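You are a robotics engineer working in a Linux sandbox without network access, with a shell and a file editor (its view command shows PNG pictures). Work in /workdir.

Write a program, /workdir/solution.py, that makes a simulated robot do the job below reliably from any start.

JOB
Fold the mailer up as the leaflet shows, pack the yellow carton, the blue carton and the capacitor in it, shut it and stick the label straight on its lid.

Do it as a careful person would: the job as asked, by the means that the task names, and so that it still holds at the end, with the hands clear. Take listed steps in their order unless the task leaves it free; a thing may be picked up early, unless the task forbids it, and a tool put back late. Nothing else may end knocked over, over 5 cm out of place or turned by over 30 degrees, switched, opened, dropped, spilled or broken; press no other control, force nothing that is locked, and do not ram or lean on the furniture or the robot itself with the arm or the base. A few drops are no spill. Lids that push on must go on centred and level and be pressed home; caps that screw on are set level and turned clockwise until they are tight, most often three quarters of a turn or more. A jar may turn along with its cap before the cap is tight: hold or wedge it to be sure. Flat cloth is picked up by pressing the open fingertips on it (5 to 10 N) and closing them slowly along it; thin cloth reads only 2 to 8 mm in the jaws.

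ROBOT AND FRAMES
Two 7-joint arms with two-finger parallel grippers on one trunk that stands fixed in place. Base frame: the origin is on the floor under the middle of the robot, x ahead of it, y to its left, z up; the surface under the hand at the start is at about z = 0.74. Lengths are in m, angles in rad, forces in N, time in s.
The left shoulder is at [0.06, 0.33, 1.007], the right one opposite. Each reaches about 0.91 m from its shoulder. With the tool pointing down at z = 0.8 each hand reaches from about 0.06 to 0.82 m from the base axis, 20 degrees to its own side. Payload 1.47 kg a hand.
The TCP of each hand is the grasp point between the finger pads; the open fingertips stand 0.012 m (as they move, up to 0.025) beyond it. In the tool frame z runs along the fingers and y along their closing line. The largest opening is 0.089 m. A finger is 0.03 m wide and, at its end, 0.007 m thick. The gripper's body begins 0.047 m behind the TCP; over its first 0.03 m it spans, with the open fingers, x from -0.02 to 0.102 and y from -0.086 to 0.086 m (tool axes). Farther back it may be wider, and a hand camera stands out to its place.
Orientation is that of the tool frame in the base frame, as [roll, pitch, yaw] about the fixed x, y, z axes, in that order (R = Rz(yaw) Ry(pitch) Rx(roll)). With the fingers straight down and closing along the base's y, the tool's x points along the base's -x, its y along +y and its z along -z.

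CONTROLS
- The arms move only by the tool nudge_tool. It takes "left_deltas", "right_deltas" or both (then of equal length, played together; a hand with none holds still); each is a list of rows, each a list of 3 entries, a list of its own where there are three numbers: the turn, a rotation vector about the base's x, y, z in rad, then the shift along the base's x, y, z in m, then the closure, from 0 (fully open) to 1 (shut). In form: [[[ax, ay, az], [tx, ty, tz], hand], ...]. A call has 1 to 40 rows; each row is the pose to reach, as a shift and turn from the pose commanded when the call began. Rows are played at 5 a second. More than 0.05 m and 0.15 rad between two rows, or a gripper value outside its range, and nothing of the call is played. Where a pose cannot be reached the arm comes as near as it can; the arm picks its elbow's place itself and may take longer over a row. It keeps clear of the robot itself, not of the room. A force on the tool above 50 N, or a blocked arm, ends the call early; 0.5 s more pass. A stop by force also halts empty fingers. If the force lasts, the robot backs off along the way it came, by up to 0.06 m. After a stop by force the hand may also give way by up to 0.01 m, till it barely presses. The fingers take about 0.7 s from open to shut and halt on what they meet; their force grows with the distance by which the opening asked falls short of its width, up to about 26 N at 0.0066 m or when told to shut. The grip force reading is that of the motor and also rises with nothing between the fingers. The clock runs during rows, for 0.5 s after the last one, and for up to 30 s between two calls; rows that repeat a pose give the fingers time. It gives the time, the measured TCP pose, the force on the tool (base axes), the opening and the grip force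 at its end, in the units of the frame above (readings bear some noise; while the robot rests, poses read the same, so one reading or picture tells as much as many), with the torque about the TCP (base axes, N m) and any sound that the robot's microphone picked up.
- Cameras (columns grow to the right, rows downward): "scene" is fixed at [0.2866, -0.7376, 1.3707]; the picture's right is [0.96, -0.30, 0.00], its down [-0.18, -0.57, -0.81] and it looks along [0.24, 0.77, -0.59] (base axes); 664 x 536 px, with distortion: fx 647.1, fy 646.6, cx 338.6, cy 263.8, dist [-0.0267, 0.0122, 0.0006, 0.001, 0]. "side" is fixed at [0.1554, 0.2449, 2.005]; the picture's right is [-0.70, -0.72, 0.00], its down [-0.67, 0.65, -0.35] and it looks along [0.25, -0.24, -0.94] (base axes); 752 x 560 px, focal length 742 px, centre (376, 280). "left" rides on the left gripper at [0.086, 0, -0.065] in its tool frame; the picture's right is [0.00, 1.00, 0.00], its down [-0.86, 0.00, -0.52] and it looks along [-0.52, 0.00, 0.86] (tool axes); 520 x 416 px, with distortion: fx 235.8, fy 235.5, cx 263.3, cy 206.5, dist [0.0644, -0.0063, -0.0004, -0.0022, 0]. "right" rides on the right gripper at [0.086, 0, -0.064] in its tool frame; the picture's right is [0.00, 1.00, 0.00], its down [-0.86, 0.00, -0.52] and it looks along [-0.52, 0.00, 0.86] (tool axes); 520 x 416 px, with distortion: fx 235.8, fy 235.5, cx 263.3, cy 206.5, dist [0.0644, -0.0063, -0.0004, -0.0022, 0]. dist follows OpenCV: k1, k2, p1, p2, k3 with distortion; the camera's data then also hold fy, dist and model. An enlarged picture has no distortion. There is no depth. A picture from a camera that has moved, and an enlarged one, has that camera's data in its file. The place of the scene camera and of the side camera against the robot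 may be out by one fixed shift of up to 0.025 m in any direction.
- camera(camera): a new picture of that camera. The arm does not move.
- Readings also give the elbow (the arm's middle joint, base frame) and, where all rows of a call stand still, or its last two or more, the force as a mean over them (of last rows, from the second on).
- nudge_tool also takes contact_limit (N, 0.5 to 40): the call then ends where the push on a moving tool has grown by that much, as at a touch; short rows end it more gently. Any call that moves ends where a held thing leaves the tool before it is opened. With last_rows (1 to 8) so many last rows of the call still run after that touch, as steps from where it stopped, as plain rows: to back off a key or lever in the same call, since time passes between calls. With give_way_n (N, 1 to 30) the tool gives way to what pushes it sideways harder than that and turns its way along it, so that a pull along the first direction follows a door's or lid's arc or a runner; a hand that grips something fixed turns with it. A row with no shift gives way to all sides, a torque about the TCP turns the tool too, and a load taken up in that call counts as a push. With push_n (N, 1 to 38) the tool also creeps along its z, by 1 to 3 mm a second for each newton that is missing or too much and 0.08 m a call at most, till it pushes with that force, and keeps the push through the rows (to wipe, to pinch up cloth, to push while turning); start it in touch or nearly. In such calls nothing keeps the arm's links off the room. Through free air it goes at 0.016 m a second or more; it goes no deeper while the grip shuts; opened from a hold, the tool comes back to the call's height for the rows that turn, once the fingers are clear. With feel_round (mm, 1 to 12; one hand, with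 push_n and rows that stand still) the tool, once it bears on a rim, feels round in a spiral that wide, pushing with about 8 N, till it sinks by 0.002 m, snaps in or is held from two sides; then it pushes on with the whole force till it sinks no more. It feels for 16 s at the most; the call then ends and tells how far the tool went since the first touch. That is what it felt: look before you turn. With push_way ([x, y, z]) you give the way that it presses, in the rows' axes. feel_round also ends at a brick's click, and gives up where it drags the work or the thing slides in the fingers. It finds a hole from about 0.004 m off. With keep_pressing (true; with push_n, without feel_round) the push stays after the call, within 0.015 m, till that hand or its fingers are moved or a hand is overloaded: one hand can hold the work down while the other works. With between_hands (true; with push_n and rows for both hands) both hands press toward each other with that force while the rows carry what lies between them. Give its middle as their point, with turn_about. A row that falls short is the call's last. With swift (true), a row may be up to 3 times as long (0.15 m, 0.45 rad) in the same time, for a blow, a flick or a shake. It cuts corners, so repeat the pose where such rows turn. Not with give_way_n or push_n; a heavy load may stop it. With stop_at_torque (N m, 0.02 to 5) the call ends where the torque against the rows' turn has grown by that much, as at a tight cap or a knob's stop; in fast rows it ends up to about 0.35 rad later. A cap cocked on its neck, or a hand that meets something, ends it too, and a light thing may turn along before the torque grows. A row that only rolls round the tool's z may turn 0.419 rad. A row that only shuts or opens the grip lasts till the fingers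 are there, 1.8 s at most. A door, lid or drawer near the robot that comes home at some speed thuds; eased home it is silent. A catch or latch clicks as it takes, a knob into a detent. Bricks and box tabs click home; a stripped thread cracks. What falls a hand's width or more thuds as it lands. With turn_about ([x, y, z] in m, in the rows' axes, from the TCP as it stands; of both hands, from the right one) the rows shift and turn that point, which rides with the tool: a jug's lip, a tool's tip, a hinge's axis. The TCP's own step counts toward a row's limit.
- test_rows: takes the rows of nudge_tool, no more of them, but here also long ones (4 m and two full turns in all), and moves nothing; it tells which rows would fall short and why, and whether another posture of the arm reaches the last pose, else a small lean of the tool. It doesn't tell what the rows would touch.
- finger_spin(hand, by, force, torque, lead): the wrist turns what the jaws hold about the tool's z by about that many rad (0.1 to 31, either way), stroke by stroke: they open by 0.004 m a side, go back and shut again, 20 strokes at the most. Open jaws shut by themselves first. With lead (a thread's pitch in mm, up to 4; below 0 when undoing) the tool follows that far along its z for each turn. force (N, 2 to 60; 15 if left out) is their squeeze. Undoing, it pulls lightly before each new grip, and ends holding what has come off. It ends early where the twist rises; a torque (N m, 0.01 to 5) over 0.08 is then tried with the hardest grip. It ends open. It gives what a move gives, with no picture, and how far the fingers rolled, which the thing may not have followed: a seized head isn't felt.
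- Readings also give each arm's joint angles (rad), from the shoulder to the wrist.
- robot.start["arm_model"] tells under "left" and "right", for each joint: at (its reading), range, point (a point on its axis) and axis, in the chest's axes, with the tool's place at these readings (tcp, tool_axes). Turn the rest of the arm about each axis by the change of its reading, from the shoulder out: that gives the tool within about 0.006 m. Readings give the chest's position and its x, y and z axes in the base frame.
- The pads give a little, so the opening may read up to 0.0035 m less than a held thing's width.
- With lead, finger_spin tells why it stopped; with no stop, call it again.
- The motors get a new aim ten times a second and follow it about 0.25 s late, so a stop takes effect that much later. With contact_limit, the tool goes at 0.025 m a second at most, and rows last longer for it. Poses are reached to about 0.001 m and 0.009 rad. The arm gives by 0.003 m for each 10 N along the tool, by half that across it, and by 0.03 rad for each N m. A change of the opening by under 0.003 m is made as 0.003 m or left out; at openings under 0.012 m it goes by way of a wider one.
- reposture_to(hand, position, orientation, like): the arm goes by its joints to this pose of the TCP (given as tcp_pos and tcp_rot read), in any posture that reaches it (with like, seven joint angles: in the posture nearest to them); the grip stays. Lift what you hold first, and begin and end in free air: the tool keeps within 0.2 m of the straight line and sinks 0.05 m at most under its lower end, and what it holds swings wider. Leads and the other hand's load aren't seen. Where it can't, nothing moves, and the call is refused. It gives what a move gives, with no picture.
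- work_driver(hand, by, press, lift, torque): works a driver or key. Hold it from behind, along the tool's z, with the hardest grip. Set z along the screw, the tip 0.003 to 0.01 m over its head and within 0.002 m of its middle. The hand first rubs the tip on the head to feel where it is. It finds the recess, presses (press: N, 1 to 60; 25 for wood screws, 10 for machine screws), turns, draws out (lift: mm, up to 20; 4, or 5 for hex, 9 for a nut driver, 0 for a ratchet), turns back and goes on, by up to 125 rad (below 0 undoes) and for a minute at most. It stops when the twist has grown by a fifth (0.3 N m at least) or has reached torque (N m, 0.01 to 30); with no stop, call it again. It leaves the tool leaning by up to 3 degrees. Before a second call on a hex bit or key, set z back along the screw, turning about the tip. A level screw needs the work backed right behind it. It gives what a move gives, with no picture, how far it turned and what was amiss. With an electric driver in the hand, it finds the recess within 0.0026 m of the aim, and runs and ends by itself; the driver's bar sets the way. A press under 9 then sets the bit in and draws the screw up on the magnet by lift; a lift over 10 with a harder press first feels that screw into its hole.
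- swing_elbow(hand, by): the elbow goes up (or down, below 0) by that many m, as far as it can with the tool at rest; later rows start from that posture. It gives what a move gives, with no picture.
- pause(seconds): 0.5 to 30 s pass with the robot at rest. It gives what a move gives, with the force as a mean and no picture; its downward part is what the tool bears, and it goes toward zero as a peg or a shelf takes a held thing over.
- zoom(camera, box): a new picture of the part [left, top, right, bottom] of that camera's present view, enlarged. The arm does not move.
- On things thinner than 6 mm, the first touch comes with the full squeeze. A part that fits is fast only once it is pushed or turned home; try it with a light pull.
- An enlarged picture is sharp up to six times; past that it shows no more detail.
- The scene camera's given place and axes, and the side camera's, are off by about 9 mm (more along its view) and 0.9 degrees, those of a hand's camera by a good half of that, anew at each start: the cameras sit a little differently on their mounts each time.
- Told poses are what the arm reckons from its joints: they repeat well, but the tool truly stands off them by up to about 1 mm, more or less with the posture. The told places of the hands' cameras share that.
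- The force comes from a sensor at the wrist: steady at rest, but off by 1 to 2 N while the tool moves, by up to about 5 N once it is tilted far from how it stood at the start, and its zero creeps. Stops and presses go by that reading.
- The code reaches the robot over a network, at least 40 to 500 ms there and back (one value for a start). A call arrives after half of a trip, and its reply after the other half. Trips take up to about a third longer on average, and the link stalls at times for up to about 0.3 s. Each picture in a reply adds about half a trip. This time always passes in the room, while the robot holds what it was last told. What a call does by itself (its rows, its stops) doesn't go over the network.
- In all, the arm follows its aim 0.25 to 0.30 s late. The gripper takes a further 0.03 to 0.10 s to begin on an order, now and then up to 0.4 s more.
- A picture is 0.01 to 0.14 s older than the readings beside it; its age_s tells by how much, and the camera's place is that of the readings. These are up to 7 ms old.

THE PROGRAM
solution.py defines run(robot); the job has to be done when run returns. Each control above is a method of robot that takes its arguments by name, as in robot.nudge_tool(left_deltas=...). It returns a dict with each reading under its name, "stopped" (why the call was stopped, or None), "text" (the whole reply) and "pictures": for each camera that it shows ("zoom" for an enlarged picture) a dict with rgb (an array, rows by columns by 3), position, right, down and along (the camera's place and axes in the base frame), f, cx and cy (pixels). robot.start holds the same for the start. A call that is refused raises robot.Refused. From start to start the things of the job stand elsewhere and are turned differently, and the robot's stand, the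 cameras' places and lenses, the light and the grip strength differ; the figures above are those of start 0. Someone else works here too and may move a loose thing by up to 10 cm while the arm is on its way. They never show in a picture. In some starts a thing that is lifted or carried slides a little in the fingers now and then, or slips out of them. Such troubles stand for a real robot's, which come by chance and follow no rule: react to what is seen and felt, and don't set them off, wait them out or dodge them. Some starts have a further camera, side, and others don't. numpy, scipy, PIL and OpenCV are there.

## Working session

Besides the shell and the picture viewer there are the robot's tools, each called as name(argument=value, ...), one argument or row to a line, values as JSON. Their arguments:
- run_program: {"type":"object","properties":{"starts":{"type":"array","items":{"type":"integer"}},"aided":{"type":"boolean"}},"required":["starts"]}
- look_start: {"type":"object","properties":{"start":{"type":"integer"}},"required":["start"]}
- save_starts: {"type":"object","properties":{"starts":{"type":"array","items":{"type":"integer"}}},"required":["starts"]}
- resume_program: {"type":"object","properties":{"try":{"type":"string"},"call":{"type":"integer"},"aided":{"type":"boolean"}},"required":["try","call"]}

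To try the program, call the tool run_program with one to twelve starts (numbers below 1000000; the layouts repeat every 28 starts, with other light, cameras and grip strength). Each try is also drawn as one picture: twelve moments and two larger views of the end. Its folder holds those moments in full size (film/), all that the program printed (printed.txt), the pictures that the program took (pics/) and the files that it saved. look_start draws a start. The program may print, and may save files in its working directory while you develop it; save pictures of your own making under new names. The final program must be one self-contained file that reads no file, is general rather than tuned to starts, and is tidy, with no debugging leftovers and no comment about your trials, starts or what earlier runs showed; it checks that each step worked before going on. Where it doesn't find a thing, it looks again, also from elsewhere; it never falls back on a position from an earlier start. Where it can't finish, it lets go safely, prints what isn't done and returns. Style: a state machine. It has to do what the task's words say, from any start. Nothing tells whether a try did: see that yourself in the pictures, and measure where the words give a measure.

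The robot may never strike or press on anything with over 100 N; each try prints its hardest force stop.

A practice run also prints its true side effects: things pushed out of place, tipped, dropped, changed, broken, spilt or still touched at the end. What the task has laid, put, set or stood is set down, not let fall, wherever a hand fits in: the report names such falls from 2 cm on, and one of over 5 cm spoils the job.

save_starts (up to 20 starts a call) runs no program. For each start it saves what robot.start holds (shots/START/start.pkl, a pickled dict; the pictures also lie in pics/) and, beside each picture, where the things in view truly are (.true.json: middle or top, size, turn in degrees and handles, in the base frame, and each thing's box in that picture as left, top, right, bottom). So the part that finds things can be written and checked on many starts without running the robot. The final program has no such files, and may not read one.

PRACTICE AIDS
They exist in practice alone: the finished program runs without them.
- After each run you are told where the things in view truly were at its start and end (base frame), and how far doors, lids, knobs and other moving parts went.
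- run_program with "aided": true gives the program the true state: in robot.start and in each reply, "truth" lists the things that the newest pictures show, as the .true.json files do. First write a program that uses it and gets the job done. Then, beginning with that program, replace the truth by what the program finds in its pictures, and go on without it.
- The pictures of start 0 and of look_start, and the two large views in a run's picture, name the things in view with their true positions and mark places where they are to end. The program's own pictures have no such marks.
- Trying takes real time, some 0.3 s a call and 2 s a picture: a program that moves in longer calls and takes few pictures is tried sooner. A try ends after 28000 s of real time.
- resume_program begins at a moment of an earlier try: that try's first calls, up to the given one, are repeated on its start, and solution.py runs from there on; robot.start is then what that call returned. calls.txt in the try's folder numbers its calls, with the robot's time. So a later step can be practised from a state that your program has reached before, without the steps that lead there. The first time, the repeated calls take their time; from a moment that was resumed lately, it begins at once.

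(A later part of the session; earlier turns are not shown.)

run_program(
  starts=[112,121,140,149,155,161],
  aided=true,
)

```text
start 112: the program ran to its end; ended at 25 s after 17 calls; force stops 0; side effects: none; picture: runs/087_start112/film.png
truly, at the start (base frame, m): mailer middle [0.451, -0.114, 0.741], turned -101.0 degrees; yellow carton middle [0.436, 0.207, 0.749], turned 130.0 degrees; mailer inside top [0.455, -0.114, 0.743], turned -101.0 degrees; blue carton middle [0.682, 0.219, 0.748], turned -104.0 degrees; capacitor middle [0.576, 0.058, 0.749], turned -76.0 degrees; label middle [0.56, -0.348, 0.816], turned -121.0 degrees; mailer right outer wall middle [0.429, -0.227, 0.741], turned to -0.0 degrees (shut 90.0, open 0.0); mailer right front ear middle [0.353, -0.201, 0.741], turned to -0.0 degrees (shut 90.0, open 0.0); mailer right wall top middle [0.423, -0.259, 0.741], turned to -0.0 degrees (shut 90.0, open 0.0); mailer front wall middle [0.372, -0.098, 0.741], turned to 0.0 degrees (shut 90.0, open 0.0); mailer right back ear middle [0.509, -0.232, 0.741], turned to 0.0 degrees (shut 90.0, open 0.0); mailer back wall middle [0.531, -0.129, 0.741], turned to -0.0 degrees (shut 90.0, open 0.0); mailer right inner wall middle [0.416, -0.291, 0.741], turned to -0.0 degrees (shut 90.0, open 0.0); mailer left inner wall middle [0.485, 0.063, 0.741], turned to -0.0 degrees (shut 90.0, open 0.0); mailer right lid wing middle [0.59, -0.238, 0.741], turned to 0.0 degrees (shut 90.0, open 0.0); mailer left outer wall middle [0.473, 0.0, 0.741], turned to -0.0 degrees (shut 90.0, open 0.0)
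truly, at the end (base frame, m): mailer middle [0.451, -0.114, 0.741], turned -101.0 degrees; yellow carton middle [0.436, 0.207, 0.749], turned 130.0 degrees; mailer inside top [0.455, -0.114, 0.743], turned -101.0 degrees; blue carton middle [0.682, 0.219, 0.748], turned -104.0 degrees; capacitor middle [0.576, 0.058, 0.749], turned -76.0 degrees; label middle [0.56, -0.348, 0.816], turned -121.0 degrees; label feeder middle [0.602, -0.374, 0.777], turned -121.0 degrees; mailer right back ear middle [0.509, -0.232, 0.741], turned to 0.0 degrees (shut 90.0, open 0.0); mailer right inner wall middle [0.416, -0.291, 0.741], turned to -0.0 degrees (shut 90.0, open 0.0); mailer right wall top middle [0.423, -0.259, 0.741], turned to -0.0 degrees (shut 90.0, open 0.0); mailer right lid wing middle [0.59, -0.238, 0.741], turned to 0.0 degrees (shut 90.0, open 0.0); mailer right outer wall middle [0.429, -0.227, 0.741], turned to -0.0 degrees (shut 90.0, open 0.0); mailer back wall middle [0.531, -0.129, 0.741], turned to -0.0 degrees (shut 90.0, open 0.0); mailer right front ear middle [0.353, -0.201, 0.741], turned to -0.0 degrees (shut 90.0, open 0.0); mailer left inner wall middle [0.485, 0.063, 0.741], turned to -0.0 degrees (shut 90.0, open 0.0); mailer lid middle [0.608, -0.144, 0.741], turned to -0.0 degrees (shut 90.0, open 0.0)
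truly, parts that move: mailer right outer wall turns from 90 (shut) to 0 (open) degrees: -0 at the start, -0 to -0 on the way, -0 at the end; mailer right front ear turns from 90 (shut) to 0 (open) degrees: -0 at the start, -0 to -0 on the way, -0 at the end; mailer right wall top turns from 90 (shut) to 0 (open) degrees: -0 at the start, -0 to -0 on the way, -0 at the end; mailer front wall turns from 90 (shut) to 0 (open) degrees: 0 at the start, 0 to 0 on the way, 0 at the end; mailer right back ear turns from 90 (shut) to 0 (open) degrees: 0 at the start, 0 to 0 on the way, 0 at the end; mailer back wall turns from 90 (shut) to 0 (open) degrees: -0 at the start, -0 to -0 on the way, -0 at the end; mailer right inner wall turns from 90 (shut) to 0 (open) degrees: -0 at the start, -0 to -0 on the way, -0 at the end; mailer left inner wall turns from 90 (shut) to 0 (open) degrees: -0 at the start, -0 to -0 on the way, -0 at the end

start 121: the program ran to its end; ended at 26 s after 17 calls; force stops 0; side effects: none; picture: runs/087_start121/film.png
truly, at the start (base frame, m): mailer middle [0.7, -0.052, 0.741], turned 112.0 degrees; yellow carton middle [0.7, 0.235, 0.749], turned -172.0 degrees; mailer inside top [0.696, -0.053, 0.743], turned 112.0 degrees; blue carton middle [0.57, 0.194, 0.748], turned -151.0 degrees; capacitor middle [0.757, 0.304, 0.749], turned -167.0 degrees; label middle [0.605, -0.385, 0.816], turned -58.0 degrees; mailer tuck flap middle [0.48, -0.139, 0.741], turned to -0.0 degrees (shut 90.0, open 0.0); mailer lid middle [0.551, -0.111, 0.741], turned to -0.0 degrees (shut 90.0, open 0.0); mailer right lid wing middle [0.515, -0.022, 0.741], turned to 0.0 degrees (shut 90.0, open 0.0); mailer left lid wing middle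 [0.586, -0.2, 0.741], turned to 0.0 degrees (shut 90.0, open 0.0); mailer back wall middle [0.624, -0.082, 0.741], turned to -0.0 degrees (shut 90.0, open 0.0); mailer right back ear middle [0.587, 0.016, 0.741], turned to 0.0 degrees (shut 90.0, open 0.0); mailer left back ear middle [0.665, -0.179, 0.741], turned to 0.0 degrees (shut 90.0, open 0.0); mailer right inner wall middle [0.633, 0.116, 0.741], turned to -0.0 degrees (shut 90.0, open 0.0); label feeder middle [0.647, -0.359, 0.777], turned -58.0 degrees; mailer right outer wall middle [0.657, 0.055, 0.741], turned to -0.0 degrees (shut 90.0, open 0.0)
truly, at the end (base frame, m): mailer middle [0.7, -0.052, 0.741], turned 112.0 degrees; yellow carton middle [0.7, 0.235, 0.749], turned -172.0 degrees; mailer inside top [0.696, -0.053, 0.743], turned 112.0 degrees; blue carton middle [0.57, 0.194, 0.748], turned -151.0 degrees; capacitor middle [0.757, 0.304, 0.749], turned -167.0 degrees; label middle [0.605, -0.385, 0.816], turned -58.0 degrees; label feeder middle [0.647, -0.359, 0.777], turned -58.0 degrees; mailer left lid wing middle [0.586, -0.2, 0.741], turned to 0.0 degrees (shut 90.0, open 0.0); mailer left back ear middle [0.665, -0.179, 0.741], turned to 0.0 degrees (shut 90.0, open 0.0); mailer tuck flap middle [0.48, -0.139, 0.741], turned to -0.0 degrees (shut 90.0, open 0.0); mailer lid middle [0.551, -0.111, 0.741], turned to -0.0 degrees (shut 90.0, open 0.0); mailer left inner wall middle [0.766, -0.22, 0.741], turned to -0.0 degrees (shut 90.0, open 0.0); mailer left wall top middle [0.755, -0.19, 0.741], turned to -0.0 degrees (shut 90.0, open 0.0); mailer left outer wall middle [0.742, -0.159, 0.741], turned to -0.0 degrees (shut 90.0, open 0.0); mailer back wall middle [0.624, -0.082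, 0.741], turned to -0.0 degrees (shut 90.0, open 0.0); folded blue t-shirt middle [0.72, 0.583, 0.769], turned -89.0 degrees
truly, parts that move: mailer tuck flap turns from 90 (shut) to 0 (open) degrees: -0 at the start, -0 to -0 on the way, -0 at the end; mailer lid turns from 90 (shut) to 0 (open) degrees: -0 at the start, -0 to -0 on the way, -0 at the end; mailer right lid wing turns from 90 (shut) to 0 (open) degrees: 0 at the start, 0 to 0 on the way, 0 at the end; mailer left lid wing turns from 90 (shut) to 0 (open) degrees: 0 at the start, 0 to 0 on the way, 0 at the end; mailer back wall turns from 90 (shut) to 0 (open) degrees: -0 at the start, -0 to -0 on the way, -0 at the end; mailer right back ear turns from 90 (shut) to 0 (open) degrees: 0 at the start, 0 to 0 on the way, 0 at the end; mailer left back ear turns from 90 (shut) to 0 (open) degrees: 0 at the start, 0 to 0 on the way, 0 at the end; mailer right inner wall turns from 90 (shut) to 0 (open) degrees: -0 at the start, -0 to -0 on the way, -0 at the end

start 140: the program ran to its end; ended at 30 s after 17 calls; force stops 0; side effects: none; picture: runs/087_start140/film.png
truly, at the start (base frame, m): mailer middle [0.451, -0.114, 0.741], turned -101.0 degrees; yellow carton middle [0.436, 0.207, 0.749], turned 130.0 degrees; mailer inside top [0.455, -0.114, 0.743], turned -101.0 degrees; blue carton middle [0.682, 0.219, 0.748], turned -104.0 degrees; capacitor middle [0.576, 0.058, 0.749], turned -76.0 degrees; label middle [0.56, -0.348, 0.816], turned -121.0 degrees; mailer right outer wall middle [0.429, -0.227, 0.741], turned to -0.0 degrees (shut 90.0, open 0.0); mailer right wall top middle [0.423, -0.259, 0.741], turned to -0.0 degrees (shut 90.0, open 0.0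); mailer right front ear middle [0.353, -0.201, 0.741], turned to -0.0 degrees (shut 90.0, open 0.0); mailer right inner wall middle [0.416, -0.291, 0.741], turned to -0.0 degrees (shut 90.0, open 0.0); mailer right back ear middle [0.509, -0.232, 0.741], turned to 0.0 degrees (shut 90.0, open 0.0); mailer front wall middle [0.372, -0.098, 0.741], turned to 0.0 degrees (shut 90.0, open 0.0); mailer back wall middle [0.531, -0.129, 0.741], turned to -0.0 degrees (shut 90.0, open 0.0); mailer right lid wing middle [0.59, -0.238, 0.741], turned to 0.0 degrees (shut 90.0, open 0.0); label feeder middle [0.602, -0.374, 0.777], turned -121.0 degrees; mailer lid middle [0.608, -0.144, 0.741], turned to -0.0 degrees (shut 90.0, open 0.0)
truly, at the end (base frame, m): mailer middle [0.451, -0.114, 0.741], turned -101.0 degrees; yellow carton middle [0.436, 0.207, 0.749], turned 130.0 degrees; mailer inside top [0.455, -0.114, 0.743], turned -101.0 degrees; blue carton middle [0.682, 0.219, 0.748], turned -104.0 degrees; capacitor middle [0.576, 0.058, 0.749], turned -76.0 degrees; label middle [0.56, -0.348, 0.816], turned -121.0 degrees; label feeder middle [0.602, -0.374, 0.777], turned -121.0 degrees; mailer right back ear middle [0.509, -0.232, 0.741], turned to 0.0 degrees (shut 90.0, open 0.0); mailer right inner wall middle [0.416, -0.291, 0.741], turned to -0.0 degrees (shut 90.0, open 0.0); mailer right lid wing middle [0.59, -0.238, 0.741], turned to 0.0 degrees (shut 90.0, open 0.0); mailer right wall top middle [0.423, -0.259, 0.741], turned to -0.0 degrees (shut 90.0, open 0.0); mailer right outer wall middle [0.429, -0.227, 0.741], turned to -0.0 degrees (shut 90.0, open 0.0); mailer back wall middle [0.531, -0.129, 0.741], turned to -0.0 degrees (shut 90.0, open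 0.0); mailer lid middle [0.608, -0.144, 0.741], turned to -0.0 degrees (shut 90.0, open 0.0); mailer right front ear middle [0.353, -0.201, 0.741], turned to -0.0 degrees (shut 90.0, open 0.0); mailer left inner wall middle [0.485, 0.063, 0.741], turned to -0.0 degrees (shut 90.0, open 0.0)
truly, parts that move: mailer right outer wall turns from 90 (shut) to 0 (open) degrees: -0 at the start, -0 to -0 on the way, -0 at the end; mailer right wall top turns from 90 (shut) to 0 (open) degrees: -0 at the start, -0 to -0 on the way, -0 at the end; mailer right front ear turns from 90 (shut) to 0 (open) degrees: -0 at the start, -0 to -0 on the way, -0 at the end; mailer right inner wall turns from 90 (shut) to 0 (open) degrees: -0 at the start, -0 to -0 on the way, -0 at the end; mailer right back ear turns from 90 (shut) to 0 (open) degrees: 0 at the start, 0 to 0 on the way, 0 at the end; mailer front wall turns from 90 (shut) to 0 (open) degrees: 0 at the start, 0 to 0 on the way, 0 at the end; mailer back wall turns from 90 (shut) to 0 (open) degrees: -0 at the start, -0 to -0 on the way, -0 at the end; mailer right lid wing turns from 90 (shut) to 0 (open) degrees: 0 at the start, 0 to 0 on the way, 0 at the end

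start 149: the program ran to its end; ended at 32 s after 17 calls; force stops 0; side effects: none; picture: runs/087_start149/film.png
truly, at the start (base frame, m): mailer middle [0.7, -0.052, 0.741], turned 112.0 degrees; yellow carton middle [0.7, 0.235, 0.749], turned -172.0 degrees; mailer inside top [0.696, -0.053, 0.743], turned 112.0 degrees; blue carton middle [0.57, 0.194, 0.748], turned -151.0 degrees; capacitor middle [0.757, 0.304, 0.749], turned -167.0 degrees; label middle [0.605, -0.385, 0.816], turned -58.0 degrees; mailer tuck flap middle [0.48, -0.139, 0.741], turned to -0.0 degrees (shut 90.0, open 0.0); mailer lid middle [0.551, -0.111, 0.741], turned to -0.0 degrees (shut 90.0, open 0.0); mailer left lid wing middle [0.586, -0.2, 0.741], turned to 0.0 degrees (shut 90.0, open 0.0); mailer right lid wing middle [0.515, -0.022, 0.741], turned to 0.0 degrees (shut 90.0, open 0.0); label feeder middle [0.647, -0.359, 0.777], turned -58.0 degrees; mailer back wall middle [0.624, -0.082, 0.741], turned to -0.0 degrees (shut 90.0, open 0.0); mailer left back ear middle [0.665, -0.179, 0.741], turned to 0.0 degrees (shut 90.0, open 0.0); mailer right back ear middle [0.587, 0.016, 0.741], turned to 0.0 degrees (shut 90.0, open 0.0); mailer left outer wall middle [0.742, -0.159, 0.741], turned to -0.0 degrees (shut 90.0, open 0.0)
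truly, at the end (base frame, m): mailer middle [0.7, -0.052, 0.741], turned 112.0 degrees; yellow carton middle [0.7, 0.235, 0.749], turned -172.0 degrees; mailer inside top [0.696, -0.053, 0.743], turned 112.0 degrees; blue carton middle [0.57, 0.194, 0.748], turned -151.0 degrees; capacitor middle [0.757, 0.304, 0.749], turned -167.0 degrees; label middle [0.605, -0.385, 0.816], turned -58.0 degrees; label feeder middle [0.647, -0.359, 0.777], turned -58.0 degrees; mailer left lid wing middle [0.586, -0.2, 0.741], turned to 0.0 degrees (shut 90.0, open 0.0); mailer left back ear middle [0.665, -0.179, 0.741], turned to 0.0 degrees (shut 90.0, open 0.0); mailer tuck flap middle [0.48, -0.139, 0.741], turned to -0.0 degrees (shut 90.0, open 0.0); mailer lid middle [0.551, -0.111, 0.741], turned to -0.0 degrees (shut 90.0, open 0.0); mailer left inner wall middle [0.766, -0.22, 0.741], turned to -0.0 degrees (shut 90.0, open 0.0); mailer left wall top middle [0.755, -0.19, 0.741], turned to -0.0 degrees (shut 90.0, open 0.0); mailer left outer wall middle [0.742, -0.159, 0.741], turned to -0.0 degrees (shut 90.0, open 0.0); folded blue t-shirt middle [0.72, 0.583, 0.769], turned -89.0 degrees; mailer back wall middle [0.624, -0.082, 0.741], turned to -0.0 degrees (shut 90.0, open 0.0)
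truly, parts that move: mailer tuck flap turns from 90 (shut) to 0 (open) degrees: -0 at the start, -0 to -0 on the way, -0 at the end; mailer lid turns from 90 (shut) to 0 (open) degrees: -0 at the start, -0 to -0 on the way, -0 at the end; mailer left lid wing turns from 90 (shut) to 0 (open) degrees: 0 at the start, 0 to 0 on the way, 0 at the end; mailer right lid wing turns from 90 (shut) to 0 (open) degrees: 0 at the start, 0 to 0 on the way, 0 at the end; mailer back wall turns from 90 (shut) to 0 (open) degrees: -0 at the start, -0 to -0 on the way, -0 at the end; mailer left back ear turns from 90 (shut) to 0 (open) degrees: 0 at the start, 0 to 0 on the way, 0 at the end; mailer right back ear turns from 90 (shut) to 0 (open) degrees: 0 at the start, 0 to 0 on the way, 0 at the end; mailer left outer wall turns from 90 (shut) to 0 (open) degrees: -0 at the start, -0 to -0 on the way, -0 at the end

start 155: the program ran to its end; ended at 30 s after 17 calls; force stops 0; side effects: none; picture: runs/087_start155/film.png
truly, at the start (base frame, m): mailer middle [0.686, -0.009, 0.741], turned 112.0 degrees; yellow carton middle [0.707, 0.251, 0.749], turned -150.0 degrees; mailer inside top [0.682, -0.011, 0.743], turned 112.0 degrees; blue carton middle [0.617, 0.355, 0.748], turned 32.0 degrees; capacitor middle [0.473, 0.133, 0.749], turned 57.0 degrees; label middle [0.593, -0.321, 0.816], turned -124.0 degrees; mailer left lid wing middle [0.573, -0.158, 0.741], turned to 0.0 degrees (shut 90.0, open 0.0); label feeder middle [0.633, -0.349, 0.777], turned -124.0 degrees; mailer tuck flap middle [0.467, -0.098, 0.741], turned to -0.0 degrees (shut 90.0, open 0.0); mailer left back ear middle [0.651, -0.136, 0.741], turned to 0.0 degrees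 (shut 90.0, open 0.0); mailer lid middle [0.537, -0.069, 0.741], turned to -0.0 degrees (shut 90.0, open 0.0); mailer back wall middle [0.61, -0.04, 0.741], turned to -0.0 degrees (shut 90.0, open 0.0); mailer left wall top middle [0.741, -0.147, 0.741], turned to -0.0 degrees (shut 90.0, open 0.0); mailer left outer wall middle [0.729, -0.116, 0.741], turned to -0.0 degrees (shut 90.0, open 0.0); mailer left inner wall middle [0.753, -0.176, 0.741], turned to -0.0 degrees (shut 90.0, open 0.0); mailer right lid wing middle [0.501, 0.02, 0.741], turned to 0.0 degrees (shut 90.0, open 0.0)
truly, at the end (base frame, m): mailer middle [0.686, -0.009, 0.741], turned 112.0 degrees; yellow carton middle [0.707, 0.251, 0.749], turned -150.0 degrees; mailer inside top [0.682, -0.011, 0.743], turned 112.0 degrees; blue carton middle [0.617, 0.355, 0.748], turned 32.0 degrees; capacitor middle [0.473, 0.133, 0.749], turned 57.0 degrees; label middle [0.593, -0.321, 0.816], turned -124.0 degrees; label feeder middle [0.633, -0.349, 0.777], turned -124.0 degrees; mailer left lid wing middle [0.573, -0.158, 0.741], turned to 0.0 degrees (shut 90.0, open 0.0); mailer left back ear middle [0.651, -0.136, 0.741], turned to 0.0 degrees (shut 90.0, open 0.0); mailer tuck flap middle [0.467, -0.098, 0.741], turned to -0.0 degrees (shut 90.0, open 0.0); mailer lid middle [0.537, -0.069, 0.741], turned to -0.0 degrees (shut 90.0, open 0.0); mailer left inner wall middle [0.753, -0.176, 0.741], turned to -0.0 degrees (shut 90.0, open 0.0); mailer left wall top middle [0.741, -0.147, 0.741], turned to -0.0 degrees (shut 90.0, open 0.0); mailer left outer wall middle [0.729, -0.116, 0.741], turned to -0.0 degrees (shut 90.0, open 0.0); mailer back wall middle [0.61, -0.04, 0.741], turned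 to -0.0 degrees (shut 90.0, open 0.0); mailer right lid wing middle [0.501, 0.02, 0.741], turned to 0.0 degrees (shut 90.0, open 0.0)
truly, parts that move: mailer left lid wing turns from 90 (shut) to 0 (open) degrees: 0 at the start, 0 to 0 on the way, 0 at the end; mailer tuck flap turns from 90 (shut) to 0 (open) degrees: -0 at the start, -0 to -0 on the way, -0 at the end; mailer left back ear turns from 90 (shut) to 0 (open) degrees: 0 at the start, 0 to 0 on the way, 0 at the end; mailer lid turns from 90 (shut) to 0 (open) degrees: -0 at the start, -0 to -0 on the way, -0 at the end; mailer back wall turns from 90 (shut) to 0 (open) degrees: -0 at the start, -0 to -0 on the way, -0 at the end; mailer left wall top turns from 90 (shut) to 0 (open) degrees: -0 at the start, -0 to -0 on the way, -0 at the end; mailer left outer wall turns from 90 (shut) to 0 (open) degrees: -0 at the start, -0 to -0 on the way, -0 at the end; mailer left inner wall turns from 90 (shut) to 0 (open) degrees: -0 at the start, -0 to -0 on the way, -0 at the end

start 161: the program ran to its end; ended at 24 s after 17 calls; force stops 0; side effects: none; picture: runs/087_start161/film.png
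truly, at the start (base frame, m): mailer middle [0.327, -0.028, 0.741], turned -96.0 degrees; yellow carton middle [0.532, 0.162, 0.749], turned 111.0 degrees; mailer inside top [0.331, -0.028, 0.743], turned -96.0 degrees; blue carton middle [0.348, 0.288, 0.748], turned 112.0 degrees; capacitor middle [0.461, 0.201, 0.749], turned 40.0 degrees; label middle [0.395, -0.363, 0.816], turned -118.0 degrees; mailer left inner wall middle [0.348, 0.151, 0.741], turned to -0.0 degrees (shut 90.0, open 0.0); mailer left back ear middle [0.418, 0.068, 0.741], turned to 0.0 degrees (shut 90.0, open 0.0); mailer left wall top middle [0.344, 0.12, 0.741], turned to -0.0 degrees (shut 90.0, open 0.0); mailer left lid wing middle [0.498, 0.05, 0.741], turned to 0.0 degrees (shut 90.0, open 0.0); mailer left outer wall middle [0.341, 0.087, 0.741], turned to -0.0 degrees (shut 90.0, open 0.0); mailer right back ear middle [0.395, -0.141, 0.741], turned to 0.0 degrees (shut 90.0, open 0.0); mailer back wall middle [0.408, -0.037, 0.741], turned to -0.0 degrees (shut 90.0, open 0.0); mailer right outer wall middle [0.314, -0.142, 0.741], turned to -0.0 degrees (shut 90.0, open 0.0); mailer left front ear middle [0.26, 0.086, 0.741], turned to -0.0 degrees (shut 90.0, open 0.0); mailer right lid wing middle [0.476, -0.141, 0.741], turned to 0.0 degrees (shut 90.0, open 0.0)
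truly, at the end (base frame, m): mailer middle [0.327, -0.028, 0.741], turned -96.0 degrees; yellow carton middle [0.532, 0.162, 0.749], turned 111.0 degrees; mailer inside top [0.331, -0.028, 0.743], turned -96.0 degrees; blue carton middle [0.348, 0.288, 0.748], turned 112.0 degrees; capacitor middle [0.461, 0.201, 0.749], turned 40.0 degrees; label middle [0.395, -0.363, 0.816], turned -118.0 degrees; label feeder middle [0.438, -0.386, 0.777], turned -118.0 degrees; mailer right inner wall middle [0.307, -0.207, 0.741], turned to -0.0 degrees (shut 90.0, open 0.0); mailer right wall top middle [0.311, -0.175, 0.741], turned to -0.0 degrees (shut 90.0, open 0.0); mailer right outer wall middle [0.314, -0.142, 0.741], turned to -0.0 degrees (shut 90.0, open 0.0); mailer right back ear middle [0.395, -0.141, 0.741], turned to 0.0 degrees (shut 90.0, open 0.0); mailer left inner wall middle [0.348, 0.151, 0.741], turned to -0.0 degrees (shut 90.0, open 0.0); mailer right lid wing middle [0.476, -0.141, 0.741], turned to 0.0 degrees (shut 90.0, open 0.0); mailer right front ear middle [0.237, -0.123, 0.741], turned to -0.0 degrees (shut 90.0, open 0.0); mailer left wall top middle [0.344, 0.12, 0.741], turned to -0.0 degrees (shut 90.0, open 0.0); mailer left outer wall middle [0.341, 0.087, 0.741], turned to -0.0 degrees (shut 90.0, open 0.0)
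truly, parts that move: mailer left inner wall turns from 90 (shut) to 0 (open) degrees: -0 at the start, -0 to -0 on the way, -0 at the end; mailer left back ear turns from 90 (shut) to 0 (open) degrees: 0 at the start, 0 to 0 on the way, 0 at the end; mailer left wall top turns from 90 (shut) to 0 (open) degrees: -0 at the start, -0 to -0 on the way, -0 at the end; mailer left lid wing turns from 90 (shut) to 0 (open) degrees: 0 at the start, 0 to 0 on the way, 0 at the end; mailer left outer wall turns from 90 (shut) to 0 (open) degrees: -0 at the start, -0 to -0 on the way, -0 at the end; mailer right back ear turns from 90 (shut) to 0 (open) degrees: 0 at the start, 0 to 0 on the way, 0 at the end; mailer back wall turns from 90 (shut) to 0 (open) degrees: -0 at the start, -0 to -0 on the way, -0 at the end; mailer right outer wall turns from 90 (shut) to 0 (open) degrees: -0 at the start, -0 to -0 on the way, -0 at the end
```

```bash
cd /workdir && for f in runs/087*/log.txt; do echo $f; grep -a 'item\|cal sup\|^!!\|== align' $f | sed 's/ J .* place/ place/' | cut -c1-110; done; sed -n '1,400p' dev/vision.py
```

```text
runs/087_start112/log.txt
  cal sup 0.97 err [1,0.9,-0.2] [-1.2,0.7,3.8,-0.3,-0.7,-0.2] [3.9,1.9,7.8,-0.9,-0.5,0.5]
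  item 13 yell sup 0.00 err [-2.2,0,-0.4]
  item 13 blue sup 0.00 err [1.5,2.1,-1.4]
  item 15 labe sup 1.00 err [1.3,1.6,-0.5]
  item 17 capa sup 0.70 err [0.9,0.7,-0.2]
== align call 17 t25 real73 place [476,-20,-96] edge 336.00
runs/087_start121/log.txt
  cal sup 0.97 err [0.9,1.5,-0.3] [-3.4,-2.2,3,-0,0.3,-0.5] [1.5,5.1,-8.4,-0.3,0.1,0.2]
  item 13 yell sup 0.00 err [1.6,-0,0.6]
  item 13 blue sup 0.00 err [1.3,-1.3,0.4]
  item 15 labe sup 1.00 err [0.4,-1,-0.2]
  item 17 capa sup 0.65 err [2,0.5,-0.9]
== align call 17 t26 real56 place [564,70,-84] edge 480.00
runs/087_start140/log.txt
  cal sup 0.97 err [-0.2,-0.7,-0] [-4.2,-3.5,0.4,-0.1,0.2,0.1] [2,-6.8,-0.2,-0,-0.3,-0]
  item 13 yell sup 0.00 err [0.1,0.9,-0]
  item 13 blue sup 0.00 err [1,-0.3,-1.5]
  item 15 labe sup 1.00 err [0.5,0.3,-0.5]
  item 17 capa sup 0.63 err [1.3,-1.1,0.1]
== align call 17 t29 real48 place [472,-20,-96] edge 332.00
runs/087_start149/log.txt
  cal sup 0.97 err [1.7,0.1,-0.2] [-7.5,-2.6,-4.1,-0.4,0.7,0.2] [1.7,4.3,-4.5,-0.1,0.1,0.4]
  item 13 yell sup 0.00 err [0.5,-2.2,0.3]
  item 13 blue sup 0.00 err [0.5,-2.2,0.5]
  item 15 labe sup 1.00 err [0.1,0.5,-0.1]
  item 17 capa sup 0.75 err [1.6,-0.3,0.2]
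== align call 17 t32 real76 place [576,70,-81] edge 484.00
runs/087_start155/log.txt
  cal sup 0.96 err [-0.4,1.4,0] [-2.1,-2.7,-2.1,-0,-0.3,0.2] [2.8,2.6,-13.2,-0.4,0.1,0]
  item 13 yell sup 0.00 err [1.5,-0.1,0.6]
  item 13 blue sup 0.00 err [-1.3,-0.4,0.9]
  item 15 labe sup 1.00 err [0.7,0.1,-0.3]
  item 17 capa sup 0.80 err [-0.4,0.5,0.4]
== align call 17 t30 real74 place [476,0,-90] edge 384.00
runs/087_start161/log.txt
  cal sup 0.97 err [1,0.2,-0.4] [-4,2.5,12.4,-0.1,0,-0.4] [-0.2,1.5,5.4,-0.3,0.4,-0.3]
  item 13 yell sup 0.00 err [0.3,1,0]
  item 13 blue sup 0.00 err [-0.5,1.5,0.4]
  item 15 labe sup 1.00 err [1.7,0.9,0.5]
  item 17 capa sup 0.75 err [-0.7,0.1,0.4]
== align call 17 t24 real68 place [348,60,-81] edge 184.00


# ---------------------------------------------------------------- pictures
CAMERA_SLACK = np.array([5.0, 5.0, 8.0, 0.8, 0.8, 0.8])
CELL = 4.0
GRID = np.stack(np.meshgrid(np.arange(100, 1000, CELL), np.arange(-700, 800, CELL), indexing='ij'), axis=-1)
IN_REACH = (np.abs(GRID - [520, 0]) < [370, 620]).all(2)


def hand_solids(pose, own):
    """Boxes round a hand, a little too large; `own` leaves out what lies behind the hand's own camera."""
    half, finger = pose.gap / 2, 22 if own else 18
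    boxes = [((-finger, finger), (s * (half - 7), s * (half + 18)), (-25, tip_reach(pose.gap) + 5)) for s in (-1, 1)]
    boxes += [((-25, 25), (-half - 56, half + 56), (-70, -22))]
    if not own:
        boxes += [((-58, 42), (-half - 56, half + 56), (-160, -50)), ((30, 106), (-22, 22), (-100, -52)),
                  ((-60, 60), (-60, 60), (-330, -150))]
    return [pose.tcp + np.array([(x, y, z) for x in xs for y in ys for z in zs]) @ pose.axes.T for xs, ys, zs in boxes]


def paint(polygons, shape):
    """A mask of the convex hulls of these point sets, given as (column, row)."""
    mask = np.zeros(shape, np.uint8)
    for points in polygons:
        cv2.fillConvexPoly(mask, cv2.convexHull(np.round(np.clip(points, -9e3, 9e3) * 16).astype(np.int32)), 1, shift=4)
    return mask


def sample(image, points, outside=0.0):
    points = np.asarray(points, np.float32)
    return cv2.remap(image, points[..., 0], points[..., 1], cv2.INTER_LINEAR, borderValue=outside)


def disc(radius):
    return cv2.getStructuringElement(cv2.MORPH_ELLIPSE, (2 * int(radius) + 1,) * 2)


def ramp(value, low, high):
    return np.clip((value - low) / (high - low), 0, 1).astype(np.float32)


class View:
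    """A picture from a hand's camera, balanced so that the table is grey and of brightness 1."""

    def __init__(self, shot, hand, poses, error):
        self.hand, self.poses = hand, poses
        self.told = 1000 * np.array(shot['position']), np.array([shot[k] for k in ('right', 'down', 'along')]).T
        self.f, self.centre = shot['f'], np.array([shot['cx'], shot['cy']])
        rgb = cv2.GaussianBlur(shot['rgb'].astype(np.float32), (0, 0), 0.7) + 6
        self.shape = rgb.shape[:2]
        pixels = rgb[::5, ::5].reshape(-1, 3)
        pixels = pixels[pixels[:, 1] > np.median(pixels[:, 1]) / 2]
        hues, grey = np.log(pixels[:, [0, 2]] / pixels[:, 1:2]), np.zeros(2)
        for width in (0.12, 0.09, 0.07, 0.05, 0.04, 0.04):
            weight = np.exp(-np.minimum(((hues - grey) ** 2).sum(1) / width ** 2, 50))
            grey = weight @ hues / weight.sum()
        rgb /= np.exp([grey[0], 0, grey[1]]) * np.median(pixels[weight >= 0.3 * weight.max(), 1])
        self.bright, self.warm = rgb.mean(2), np.log(rgb[..., 0] / rgb[..., 2])
        self.green = np.log(rgb[..., 1] ** 2 / (rgb[..., 0] * rgb[..., 2]))
        self.correct(error)

    def correct(self, error):
        """Take in how the camera sits off its told place, and mask the hands."""
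        self.error = error
        hands = [self.project(s) for hand, pose in self.poses.items() for s in hand_solids(pose, hand == self.hand)
                 if self.to_camera(s)[:, 2].max() > 20]
        self.seen = 1 - paint(hands, self.shape).astype(np.float32)

    def to_camera(self, points, error=None):
        error = self.error if error is None else error
        return ((points - self.told[0]) @ self.told[1] - error[:3]) @ turn(error[3:])

    def project(self, points, error=None):
        p = self.to_camera(points, error)
        return self.centre + self.f * p[..., :2] / np.maximum(p[..., 2:], 10)

    def tint(self, thing):
        """How much each pixel looks like that thing, from 0 to 1."""
        if thing == 'mailer':
            return ramp(self.warm, 0.02, 0.23) * ramp(self.green, 0.3, 0.2)
        if thing == 'label':
            white = cv2.morphologyEx(self.bright, cv2.MORPH_CLOSE, disc(3))
            return ramp(white, 1.0, 1.45) * ramp(self.warm, 0.25, 0.1)
        if thing == 'capacitor':
            dark = cv2.morphologyEx(self.bright, cv2.MORPH_OPEN, disc(3))
            return ramp(dark, 0.9, 0.5) * ramp(self.warm, -0.35, -0.2) * ramp(self.warm, 0.22, 0.1)
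        yellow = ramp(self.green, 0.07, 0.27) * ramp(self.warm, 0.1, 0.3)
        mask = yellow if thing == 'yellow carton' else ramp(self.warm, -0.1, -0.5)
        return cv2.morphologyEx(mask, cv2.MORPH_CLOSE, disc(2))

    def likeness(self, item):
        """How much each pixel speaks for an item. The capacitor's top may gleam, but its lettering always shows."""
        if item != 'capacitor':
            return self.tint(item)
        slope = cv2.GaussianBlur(np.hypot(*np.gradient(np.log(self.bright))), (0, 0), 2)
        colour = cv2.dilate(np.abs(cv2.GaussianBlur(self.warm, (0, 0), 1.5)), disc(3))
        return (self.tint(item) + ramp(slope, 0.025, 0.06) * ramp(colour, 0.3, 0.15)) / 2

    def ground(self, image, height):
        """An image laid on the table's grid at this height, and how well the view sees each cell."""
        points = np.dstack([GRID, np.full(GRID.shape[:2], TABLE_Z + height)])
        rays, pixels = points - self.told[0], self.project(points)
        steep = (rays[..., 2] ** 2 / (rays ** 2).sum(2)) ** 2
        return sample(image, pixels), (sample(self.seen, pixels) > 0.99) * steep


def mosaic(views, images, height):
    layers = [view.ground(image, height) for view, image in zip(views, images)]
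    weight = sum(w for _, w in layers)
    return (sum(image * w for image, w in layers) / np.maximum(weight, 1e-6)).astype(np.float32), weight > 0


def best_match(score, kernel_at, yaws, allowed=True):
    """The place and turn at which a kernel, given for each turn, fits a map of the table best."""
    best = -np.inf, None
    for yaw in yaws:
        match = cv2.filter2D(score, -1, kernel_at(yaw).astype(np.float32), borderType=cv2.BORDER_CONSTANT)
        match = np.where(allowed, match, -9)
        cell = np.unravel_index(match.argmax(), match.shape)
        if match[cell] > best[0]:
            best = match[cell], Frame(*GRID[cell], yaw)
    return best


def stamp(outlines, yaw, radius):
    """A square mask of outlines, turned round its middle, in the cells of the table's grid."""
    middle = int(radius / CELL)
    return paint([(np.array(o) @ yaw_matrix(yaw)[:2, :2].T)[:, ::-1] / CELL + middle for o in outlines],
                 (2 * middle + 1,) * 2)


def contrast_kernel(outlines, yaw, radius, ring_weight):
    inside = stamp(outlines, yaw, radius)
    ring = cv2.dilate(inside, disc(6)) - cv2.dilate(inside, disc(3))
    return inside / inside.sum() - ring_weight * ring / ring.sum()


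class Fit:
    """Fits convex solids to the silhouette that a thing has in some views.

    image_of(values) gives, for each view, the solids' corners in the picture. The values start at
    `start` and are believed to lie within about `slack` of it.
    """

    def __init__(self, thing, views, image_of, start, slack):
        self.views, self.image_of = views, image_of
        self.tints = [view.tint(thing) for view in views]
        gains, self.least_step = [2 * tint - 1 for tint in self.tints], 0.25
        if thing == 'capacitor':
            # It may be hardly darker than its own shadow: the sharp outline tells the two apart.
            gains, self.least_step = [4.3 * gain - 4 * cv2.GaussianBlur(gain, (0, 0), 8) for gain in gains], 0.15
        self.gains = [cv2.resize(gain * view.seen, None, fx=0.5, fy=0.5, interpolation=cv2.INTER_AREA)
                      for view, gain in zip(views, gains)]
        self.start, self.slack = np.array(start, float), np.array(slack, float)
        self.values, self.support = self.start.copy(), 0.0

    def overlap(self, values):
        area = sum(cv2.mean(gain, mask)[0] * cv2.countNonZero(mask)
                   for gain, solids in zip(self.gains, self.image_of(values))
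                   for mask in [paint([s / 2 - 0.25 for s in solids], gain.shape)])
        return area - 30 * (((values - self.start) / self.slack) ** 2).sum()

    def roam(self):
        """Search widely over the first two values, for each of several choices of the third."""
        found = []
        for third in range(-3, 4):
            steps = np.array([(i, j, third) for i in range(-5, 6) for j in range(-5, 6)])
            steps = np.pad(steps, ((0, 0), (0, len(self.start) - 3)))
            self.values = max(self.start + steps * self.slack, key=self.overlap)
            found.append(self.scan((0.3, 0.15)).values)
        self.values = max(found, key=self.overlap)
        return self.scan((0.5, 0.2, 0.1))

    def scan(self, steps=(1.0, 0.5)):
        """Search along one value after the other for the best overlap of areas."""
        for step in steps:
            for k in np.argsort(-self.slack):
                trials = np.tile(self.values, (13, 1))
                trials[:, k] += np.linspace(-3, 3, 13) * step * self.slack[k]
                self.values = max(trials, key=self.overlap)
        return self

    def rim(self, view, tint, solids, search):
        """Points on the model's silhouette, and how far outside each the picture's own edge lies."""
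        corners, mask = np.vstack(solids), paint(solids, view.shape).astype(np.float32)
        offsets = np.cumsum([0] + [len(s) for s in solids])
        hulls = [cv2.convexHull(s.astype(np.float32), returnPoints=False)[:, 0] + k for s, k in zip(solids, offsets)]
        i, j = np.concatenate(hulls), np.concatenate([np.roll(hull, -1) for hull in hulls])
        along = corners[j] - corners[i]
        length = np.linalg.norm(along, axis=1)
        count = np.minimum(length // 4, 200).astype(int)
        edge = np.repeat(np.arange(len(i)), count)
        share = (np.arange(len(edge)) - np.repeat(np.cumsum(count) - count, count) + 0.5) / count[edge]
        normal = along[edge, ::-1] * [1, -1] / length[edge, None]
        point = corners[i[edge]] + along[edge] * share[:, None]
        if not len(edge):
            return i[edge], j[edge], share, normal, point, share, share > 0
        steps = np.arange(-search - 4, search + 4.1, 0.5)
        line = point[:, None] + normal[:, None] * steps[:, None]
        free = sample(mask, point[:, None] + normal[:, None] * np.array([[2.0], [4.0], [7.0]])).max(1) < 0.3
        free &= sample(view.seen, line[:, np.abs(steps) <= 5]).min(1) > 0.99
        profile = cv2.GaussianBlur(sample(tint, line), (11, 1), 1.6)
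        drop = (profile[:, :-6] - profile[:, 6:])[:, 4:-4]
        peak = np.argmax((drop * (1 - 0.3 * (steps[7:-7] / search) ** 2))[:, 1:-1], axis=1) + 1
        a, b, c = (drop[np.arange(len(peak)), peak + k] for k in (-1, 0, 1))
        offset = steps[7:-7][peak] + np.clip(0.25 * (a - c) / np.minimum(a - 2 * b + c, -1e-6), -0.5, 0.5)
        return tuple(x[free] for x in (i[edge], j[edge], share, normal, point, offset, b > self.least_step))

    def refine(self, searches=(12, 8, 5, 4, 4)):
        """Gauss-Newton steps on the distances between the model's edges and the picture's."""
        for search in searches:
            now = self.image_of(self.values)
            nudged = [self.image_of(self.values + 0.05 * step) for step in np.eye(len(self.values))]
            rows, offsets, totals = [], [], []
            for k, (view, tint) in enumerate(zip(self.views, self.tints)):
                i, j, share, normal, _, offset, found = self.rim(view, tint, now[k], search)
                rate = (np.array([np.vstack(n[k]) for n in nudged]) - np.vstack(now[k])) / 0.05
                rate = rate[:, i] * (1 - share[:, None]) + rate[:, j] * share[:, None]
                rows.append((rate * normal).sum(2).T[found])
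                offsets.append(offset[found])
                totals.append(max(len(found), 30))
            cuts = np.cumsum([len(o) for o in offsets[:-1]], dtype=int)
            rows, offsets = np.vstack(rows), np.concatenate(offsets)
            step, prior = np.zeros(len(self.values)), np.diag(self.slack ** -2)
            for width in search * np.array([1.0, 0.5, 0.3, 0.3]):
                weight = 0.5 / (1 + ((offsets - rows @ step) / width) ** 2) ** 2
                spread = np.linalg.inv((rows.T * weight) @ rows + prior)
                step = spread @ (rows.T @ (weight * offsets) + prior @ (self.start - self.values))
            self.values = self.values + step
        close = np.split(np.abs(offsets - rows @ step) < 2.8, cuts)
        self.support = min(part.sum() / total for part, total in zip(close, totals))
        return self


def frame_values(frame):
    return [frame.origin[0], frame.origin[1], frame.yaw]


def fit_mailer(views, mailer, slack, creases=()):
    """The mailer as the views show it. `slack` is for its place and turn; `creases` gives one for each fold."""
    creases = dict(creases)

    def shape(values):
        angles = {**mailer.angles, **dict(zip(creases, values[3:]))}
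        return Mailer(Frame(*values[:3]), {**angles, 'lid': min(angles['lid'], 91.0)})

    def image_of(values):
        solids = shape(values).solids()
        cuts = np.cumsum([len(s) for s in solids[:-1]])
        return [np.split(view.project(np.vstack(solids)), cuts) for view in views]

    fit = Fit('mailer', views, image_of, frame_values(mailer.frame) + [mailer.angles[name] for name in creases],
              [slack, slack, slack / 2, *creases.values()])
    (fit.roam() if slack > 20 else fit.scan()).refine()
    return shape(fit.values), fit


def fit_item(views, name, item, slack):
    def shape(values):
        return Item(Frame(*values, item.frame.origin[2]), item.size)

    def image_of(values):
        return [[view.project(shape(values).solids()[0])] for view in views]

    def fit_from(askew, steps=(1.0, 0.5, 0.25)):
        start = np.add(frame_values(item.frame), (0, 0, askew))
        return Fit(name, views, image_of, start, [slack, slack, 2 * slack]).scan(steps).refine()

    fits = [fit_from(0)] + ([fit_from(0, ()), fit_from(60), fit_from(-60)] if name == 'capacitor' else [])
    fit = max(fits, key=lambda fit: fit.support + 0.1 * (fit in fits[:2]))
    return shape(fit.values), fit


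def fit_laid_label(view, place, raised):
    """Fits a label on the lid whose near end is raised by that much. Its far end counts for no more than itself.

    The values are its shift across and along its place, its turn, and where its far end is seen.
    """
    def image_of(values):
        u, v, askew, far = values
        corners = np.array([(s * 25.0, *end) for s in (-1, 1) for end in ((v - 34, raised), (far, 0))])
        return [[view.project(place.world(corners @ yaw_matrix(askew).T + (u, 0, 0)))]]

    return Fit('label', [view], image_of, [0, 0, 0, 34 - 1.8 * raised], [6, 6, 6, 8]).scan((1.0, 0.5, 0.25)).refine()


def calibrate(views, mailer):
    """How the hands' cameras sit off their told places, found from views of the flat blank."""
    def image_of(values):
        solids = Mailer(Frame(*values[:3])).solids()
        cuts = np.cumsum([len(s) for s in solids[:-1]])
        errors = dict(zip(HANDS, values[3:].reshape(2, 6)))
        return [np.split(view.project(np.vstack(solids), errors[view.hand]), cuts) for view in views]

    fit = Fit('mailer', views, image_of, frame_values(mailer.frame) + [0] * 12,
              [10, 10, 5, *CAMERA_SLACK, *CAMERA_SLACK])
    fit.refine((16, 12, 8, 5, 3, 3))
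    return Mailer(Frame(*fit.values[:3])), dict(zip(HANDS, fit.values[3:].reshape(2, 6))), fit


def find_blank(views):
    card, _ = mosaic(views, [view.tint('mailer') for view in views], CARD)
    outlines = [panel[3] for panel in PANELS.values()]
    score, frame = best_match(card, lambda yaw: contrast_kernel(outlines, yaw, 300, 1.0), range(-180, 180, 6))
    return score, Mailer(frame)


def find_item(views, name, allowed):
    size = ITEMS[name]
    tint, _ = mosaic(views, [view.likeness(name) for view in views], 0.6 * size[2])
    score, frame = best_match(tint, lambda yaw: contrast_kernel([rectangle(*size[:2])], yaw, 64, 2.0),
                              range(0, 180, 15), allowed)
    return score, Item(frame, size)


def find_label(views):
    """The label is a white patch that sticks out over the front of the dark feeder."""
    bright, known = mosaic(views, [view.bright for view in views], LABEL_HEIGHT)

    def kernel(yaw):
        label = stamp([LABEL], yaw, 140)
        feeder = stamp([FEEDER], yaw, 140) * (1 - cv2.dilate(label, disc(2)))
        return label / label.sum() - feeder / feeder.sum()

    contrast = np.where(known, np.clip(bright, 0.6, 1.5) - 1, 0).astype(np.float32)
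    score, frame = best_match(contrast, kernel, range(-180, 180, 8))
    return score, Item(Frame(*frame_values(frame), TABLE_Z + LABEL_HEIGHT), (50.0, 68.0, 0.0))


def find_table_edge(views, nearest_thing):
    """The table's near edge: the long straight step in brightness or colour across the robot's front."""
    steps = []
    for view in views:
        layers = [view.ground(image, 0.0) for image in (np.log(view.bright), 2 * view.warm)]
        seen = cv2.erode((layers[0][1] > 0).astype(np.uint8), disc(2)) > 0
        seen &= np.abs(GRID[..., 1]) < 450
        step = sum(np.abs(np.gradient(cv2.blur(image, (5, 1)), axis=0)) for image, _ in layers)
        steps.append([np.percentile(row[ok], 35) if ok.sum() > 100 else 0.0 for row, ok in zip(step, seen)])
    strength = np.max(steps, axis=0) * (GRID[:, 0, 0] < nearest_thing)
    if strength.max() < 0.03:
        return GRID[np.nonzero(strength)[0].min(), 0, 0]
    return GRID[np.nonzero(strength > 0.3 * strength.max())[0].max(), 0, 0] - CELL


def find_clutter(views, things):
    """Cells of the table that no view shows to be bare, or to be covered by one of these solids only."""
    bare = np.zeros(GRID.shape[:2], bool)
    for view in views:
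        slope = np.hypot(*np.gradient(cv2.GaussianBlur(np.log(view.bright), (0, 0), 0.8)))
        hue = cv2.GaussianBlur(np.dstack([view.warm, view.green]), (0, 0), 1.5)
        odd = (slope > 0.03) | (np.linalg.norm(hue, axis=2) > 0.12) | (view.bright < 0.5)
        known = cv2.dilate(paint([view.project(solid) for solid in things], view.shape), disc(5))
        odd, weight = view.ground((odd & (known == 0) & (view.seen > 0)).astype(np.float32), 0.0)
        odd = cv2.morphologyEx((odd > 0.5).astype(np.uint8), cv2.MORPH_CLOSE, disc(7))
        bare |= (odd == 0) & (weight > 0.08)
    return ~bare


class Eyes:
    """Takes pictures with the hands' cameras."""

    def __init__(self, robot, arms):
        self.robot, self.arms = robot, arms
        self.errors = {hand: np.zeros(6) for hand in HANDS}
        self.mounts = {}
        for hand in HANDS:
            shot, pose = robot.camera(camera=hand)['pictures'][hand], arms.measured(hand)
            self.mounts[hand] = ((1000 * np.array(shot['position']) - pose.tcp) @ pose.axes,
                                 pose.axes.T @ np.array([shot[k] for k in ('right', 'down', 'along')]).T,
                                 shot['f'], np.array([shot['cx'], shot['cy']]), np.array(shot['rgb'].shape[1::-1]))

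    def aimed(self, hand, target, tilt, distance, spin, gap=0.0):
        """The pose in which the camera looks at a target, past the fingers, from `tilt` off the vertical."""
        place, axes = self.mounts[hand][:2]
        ray = unit(axes[:, 2] - 0.2 * axes[:, 1])
        lean = np.asarray(tilt) + np.degrees(np.arcsin(ray[0])) * level(spin)
        return Pose(target, spin, lean, gap, place + distance * ray - UP * tip_reach(gap)).about((0, 0, 0))

    def shoot(self, hand, solids=None, margin=30.0):
        """A picture, enlarged to show these solids with a margin round them."""
        place, axes, f, centre, size = self.mounts[hand]
        poses = {h: self.arms.measured(h) for h in HANDS}
        low, high = np.zeros(2), size
        if solids is not None:
            points = ((np.vstack(solids) - poses[hand].tcp) @ poses[hand].axes - place) @ axes
            depth = np.maximum(points[:, 2:], 50)
            pixels, border = centre + f * points[:, :2] / depth, f * margin / depth
            low = np.clip((pixels - border).min(0), 0, size - 90)
            high = np.clip((pixels + border).max(0), low + 90, size)
        shot = self.robot.zoom(camera=hand, box=[int(x) for x in (*low, *high)])['pictures']['zoom']
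        return View(shot, hand, poses, self.errors[hand])
```

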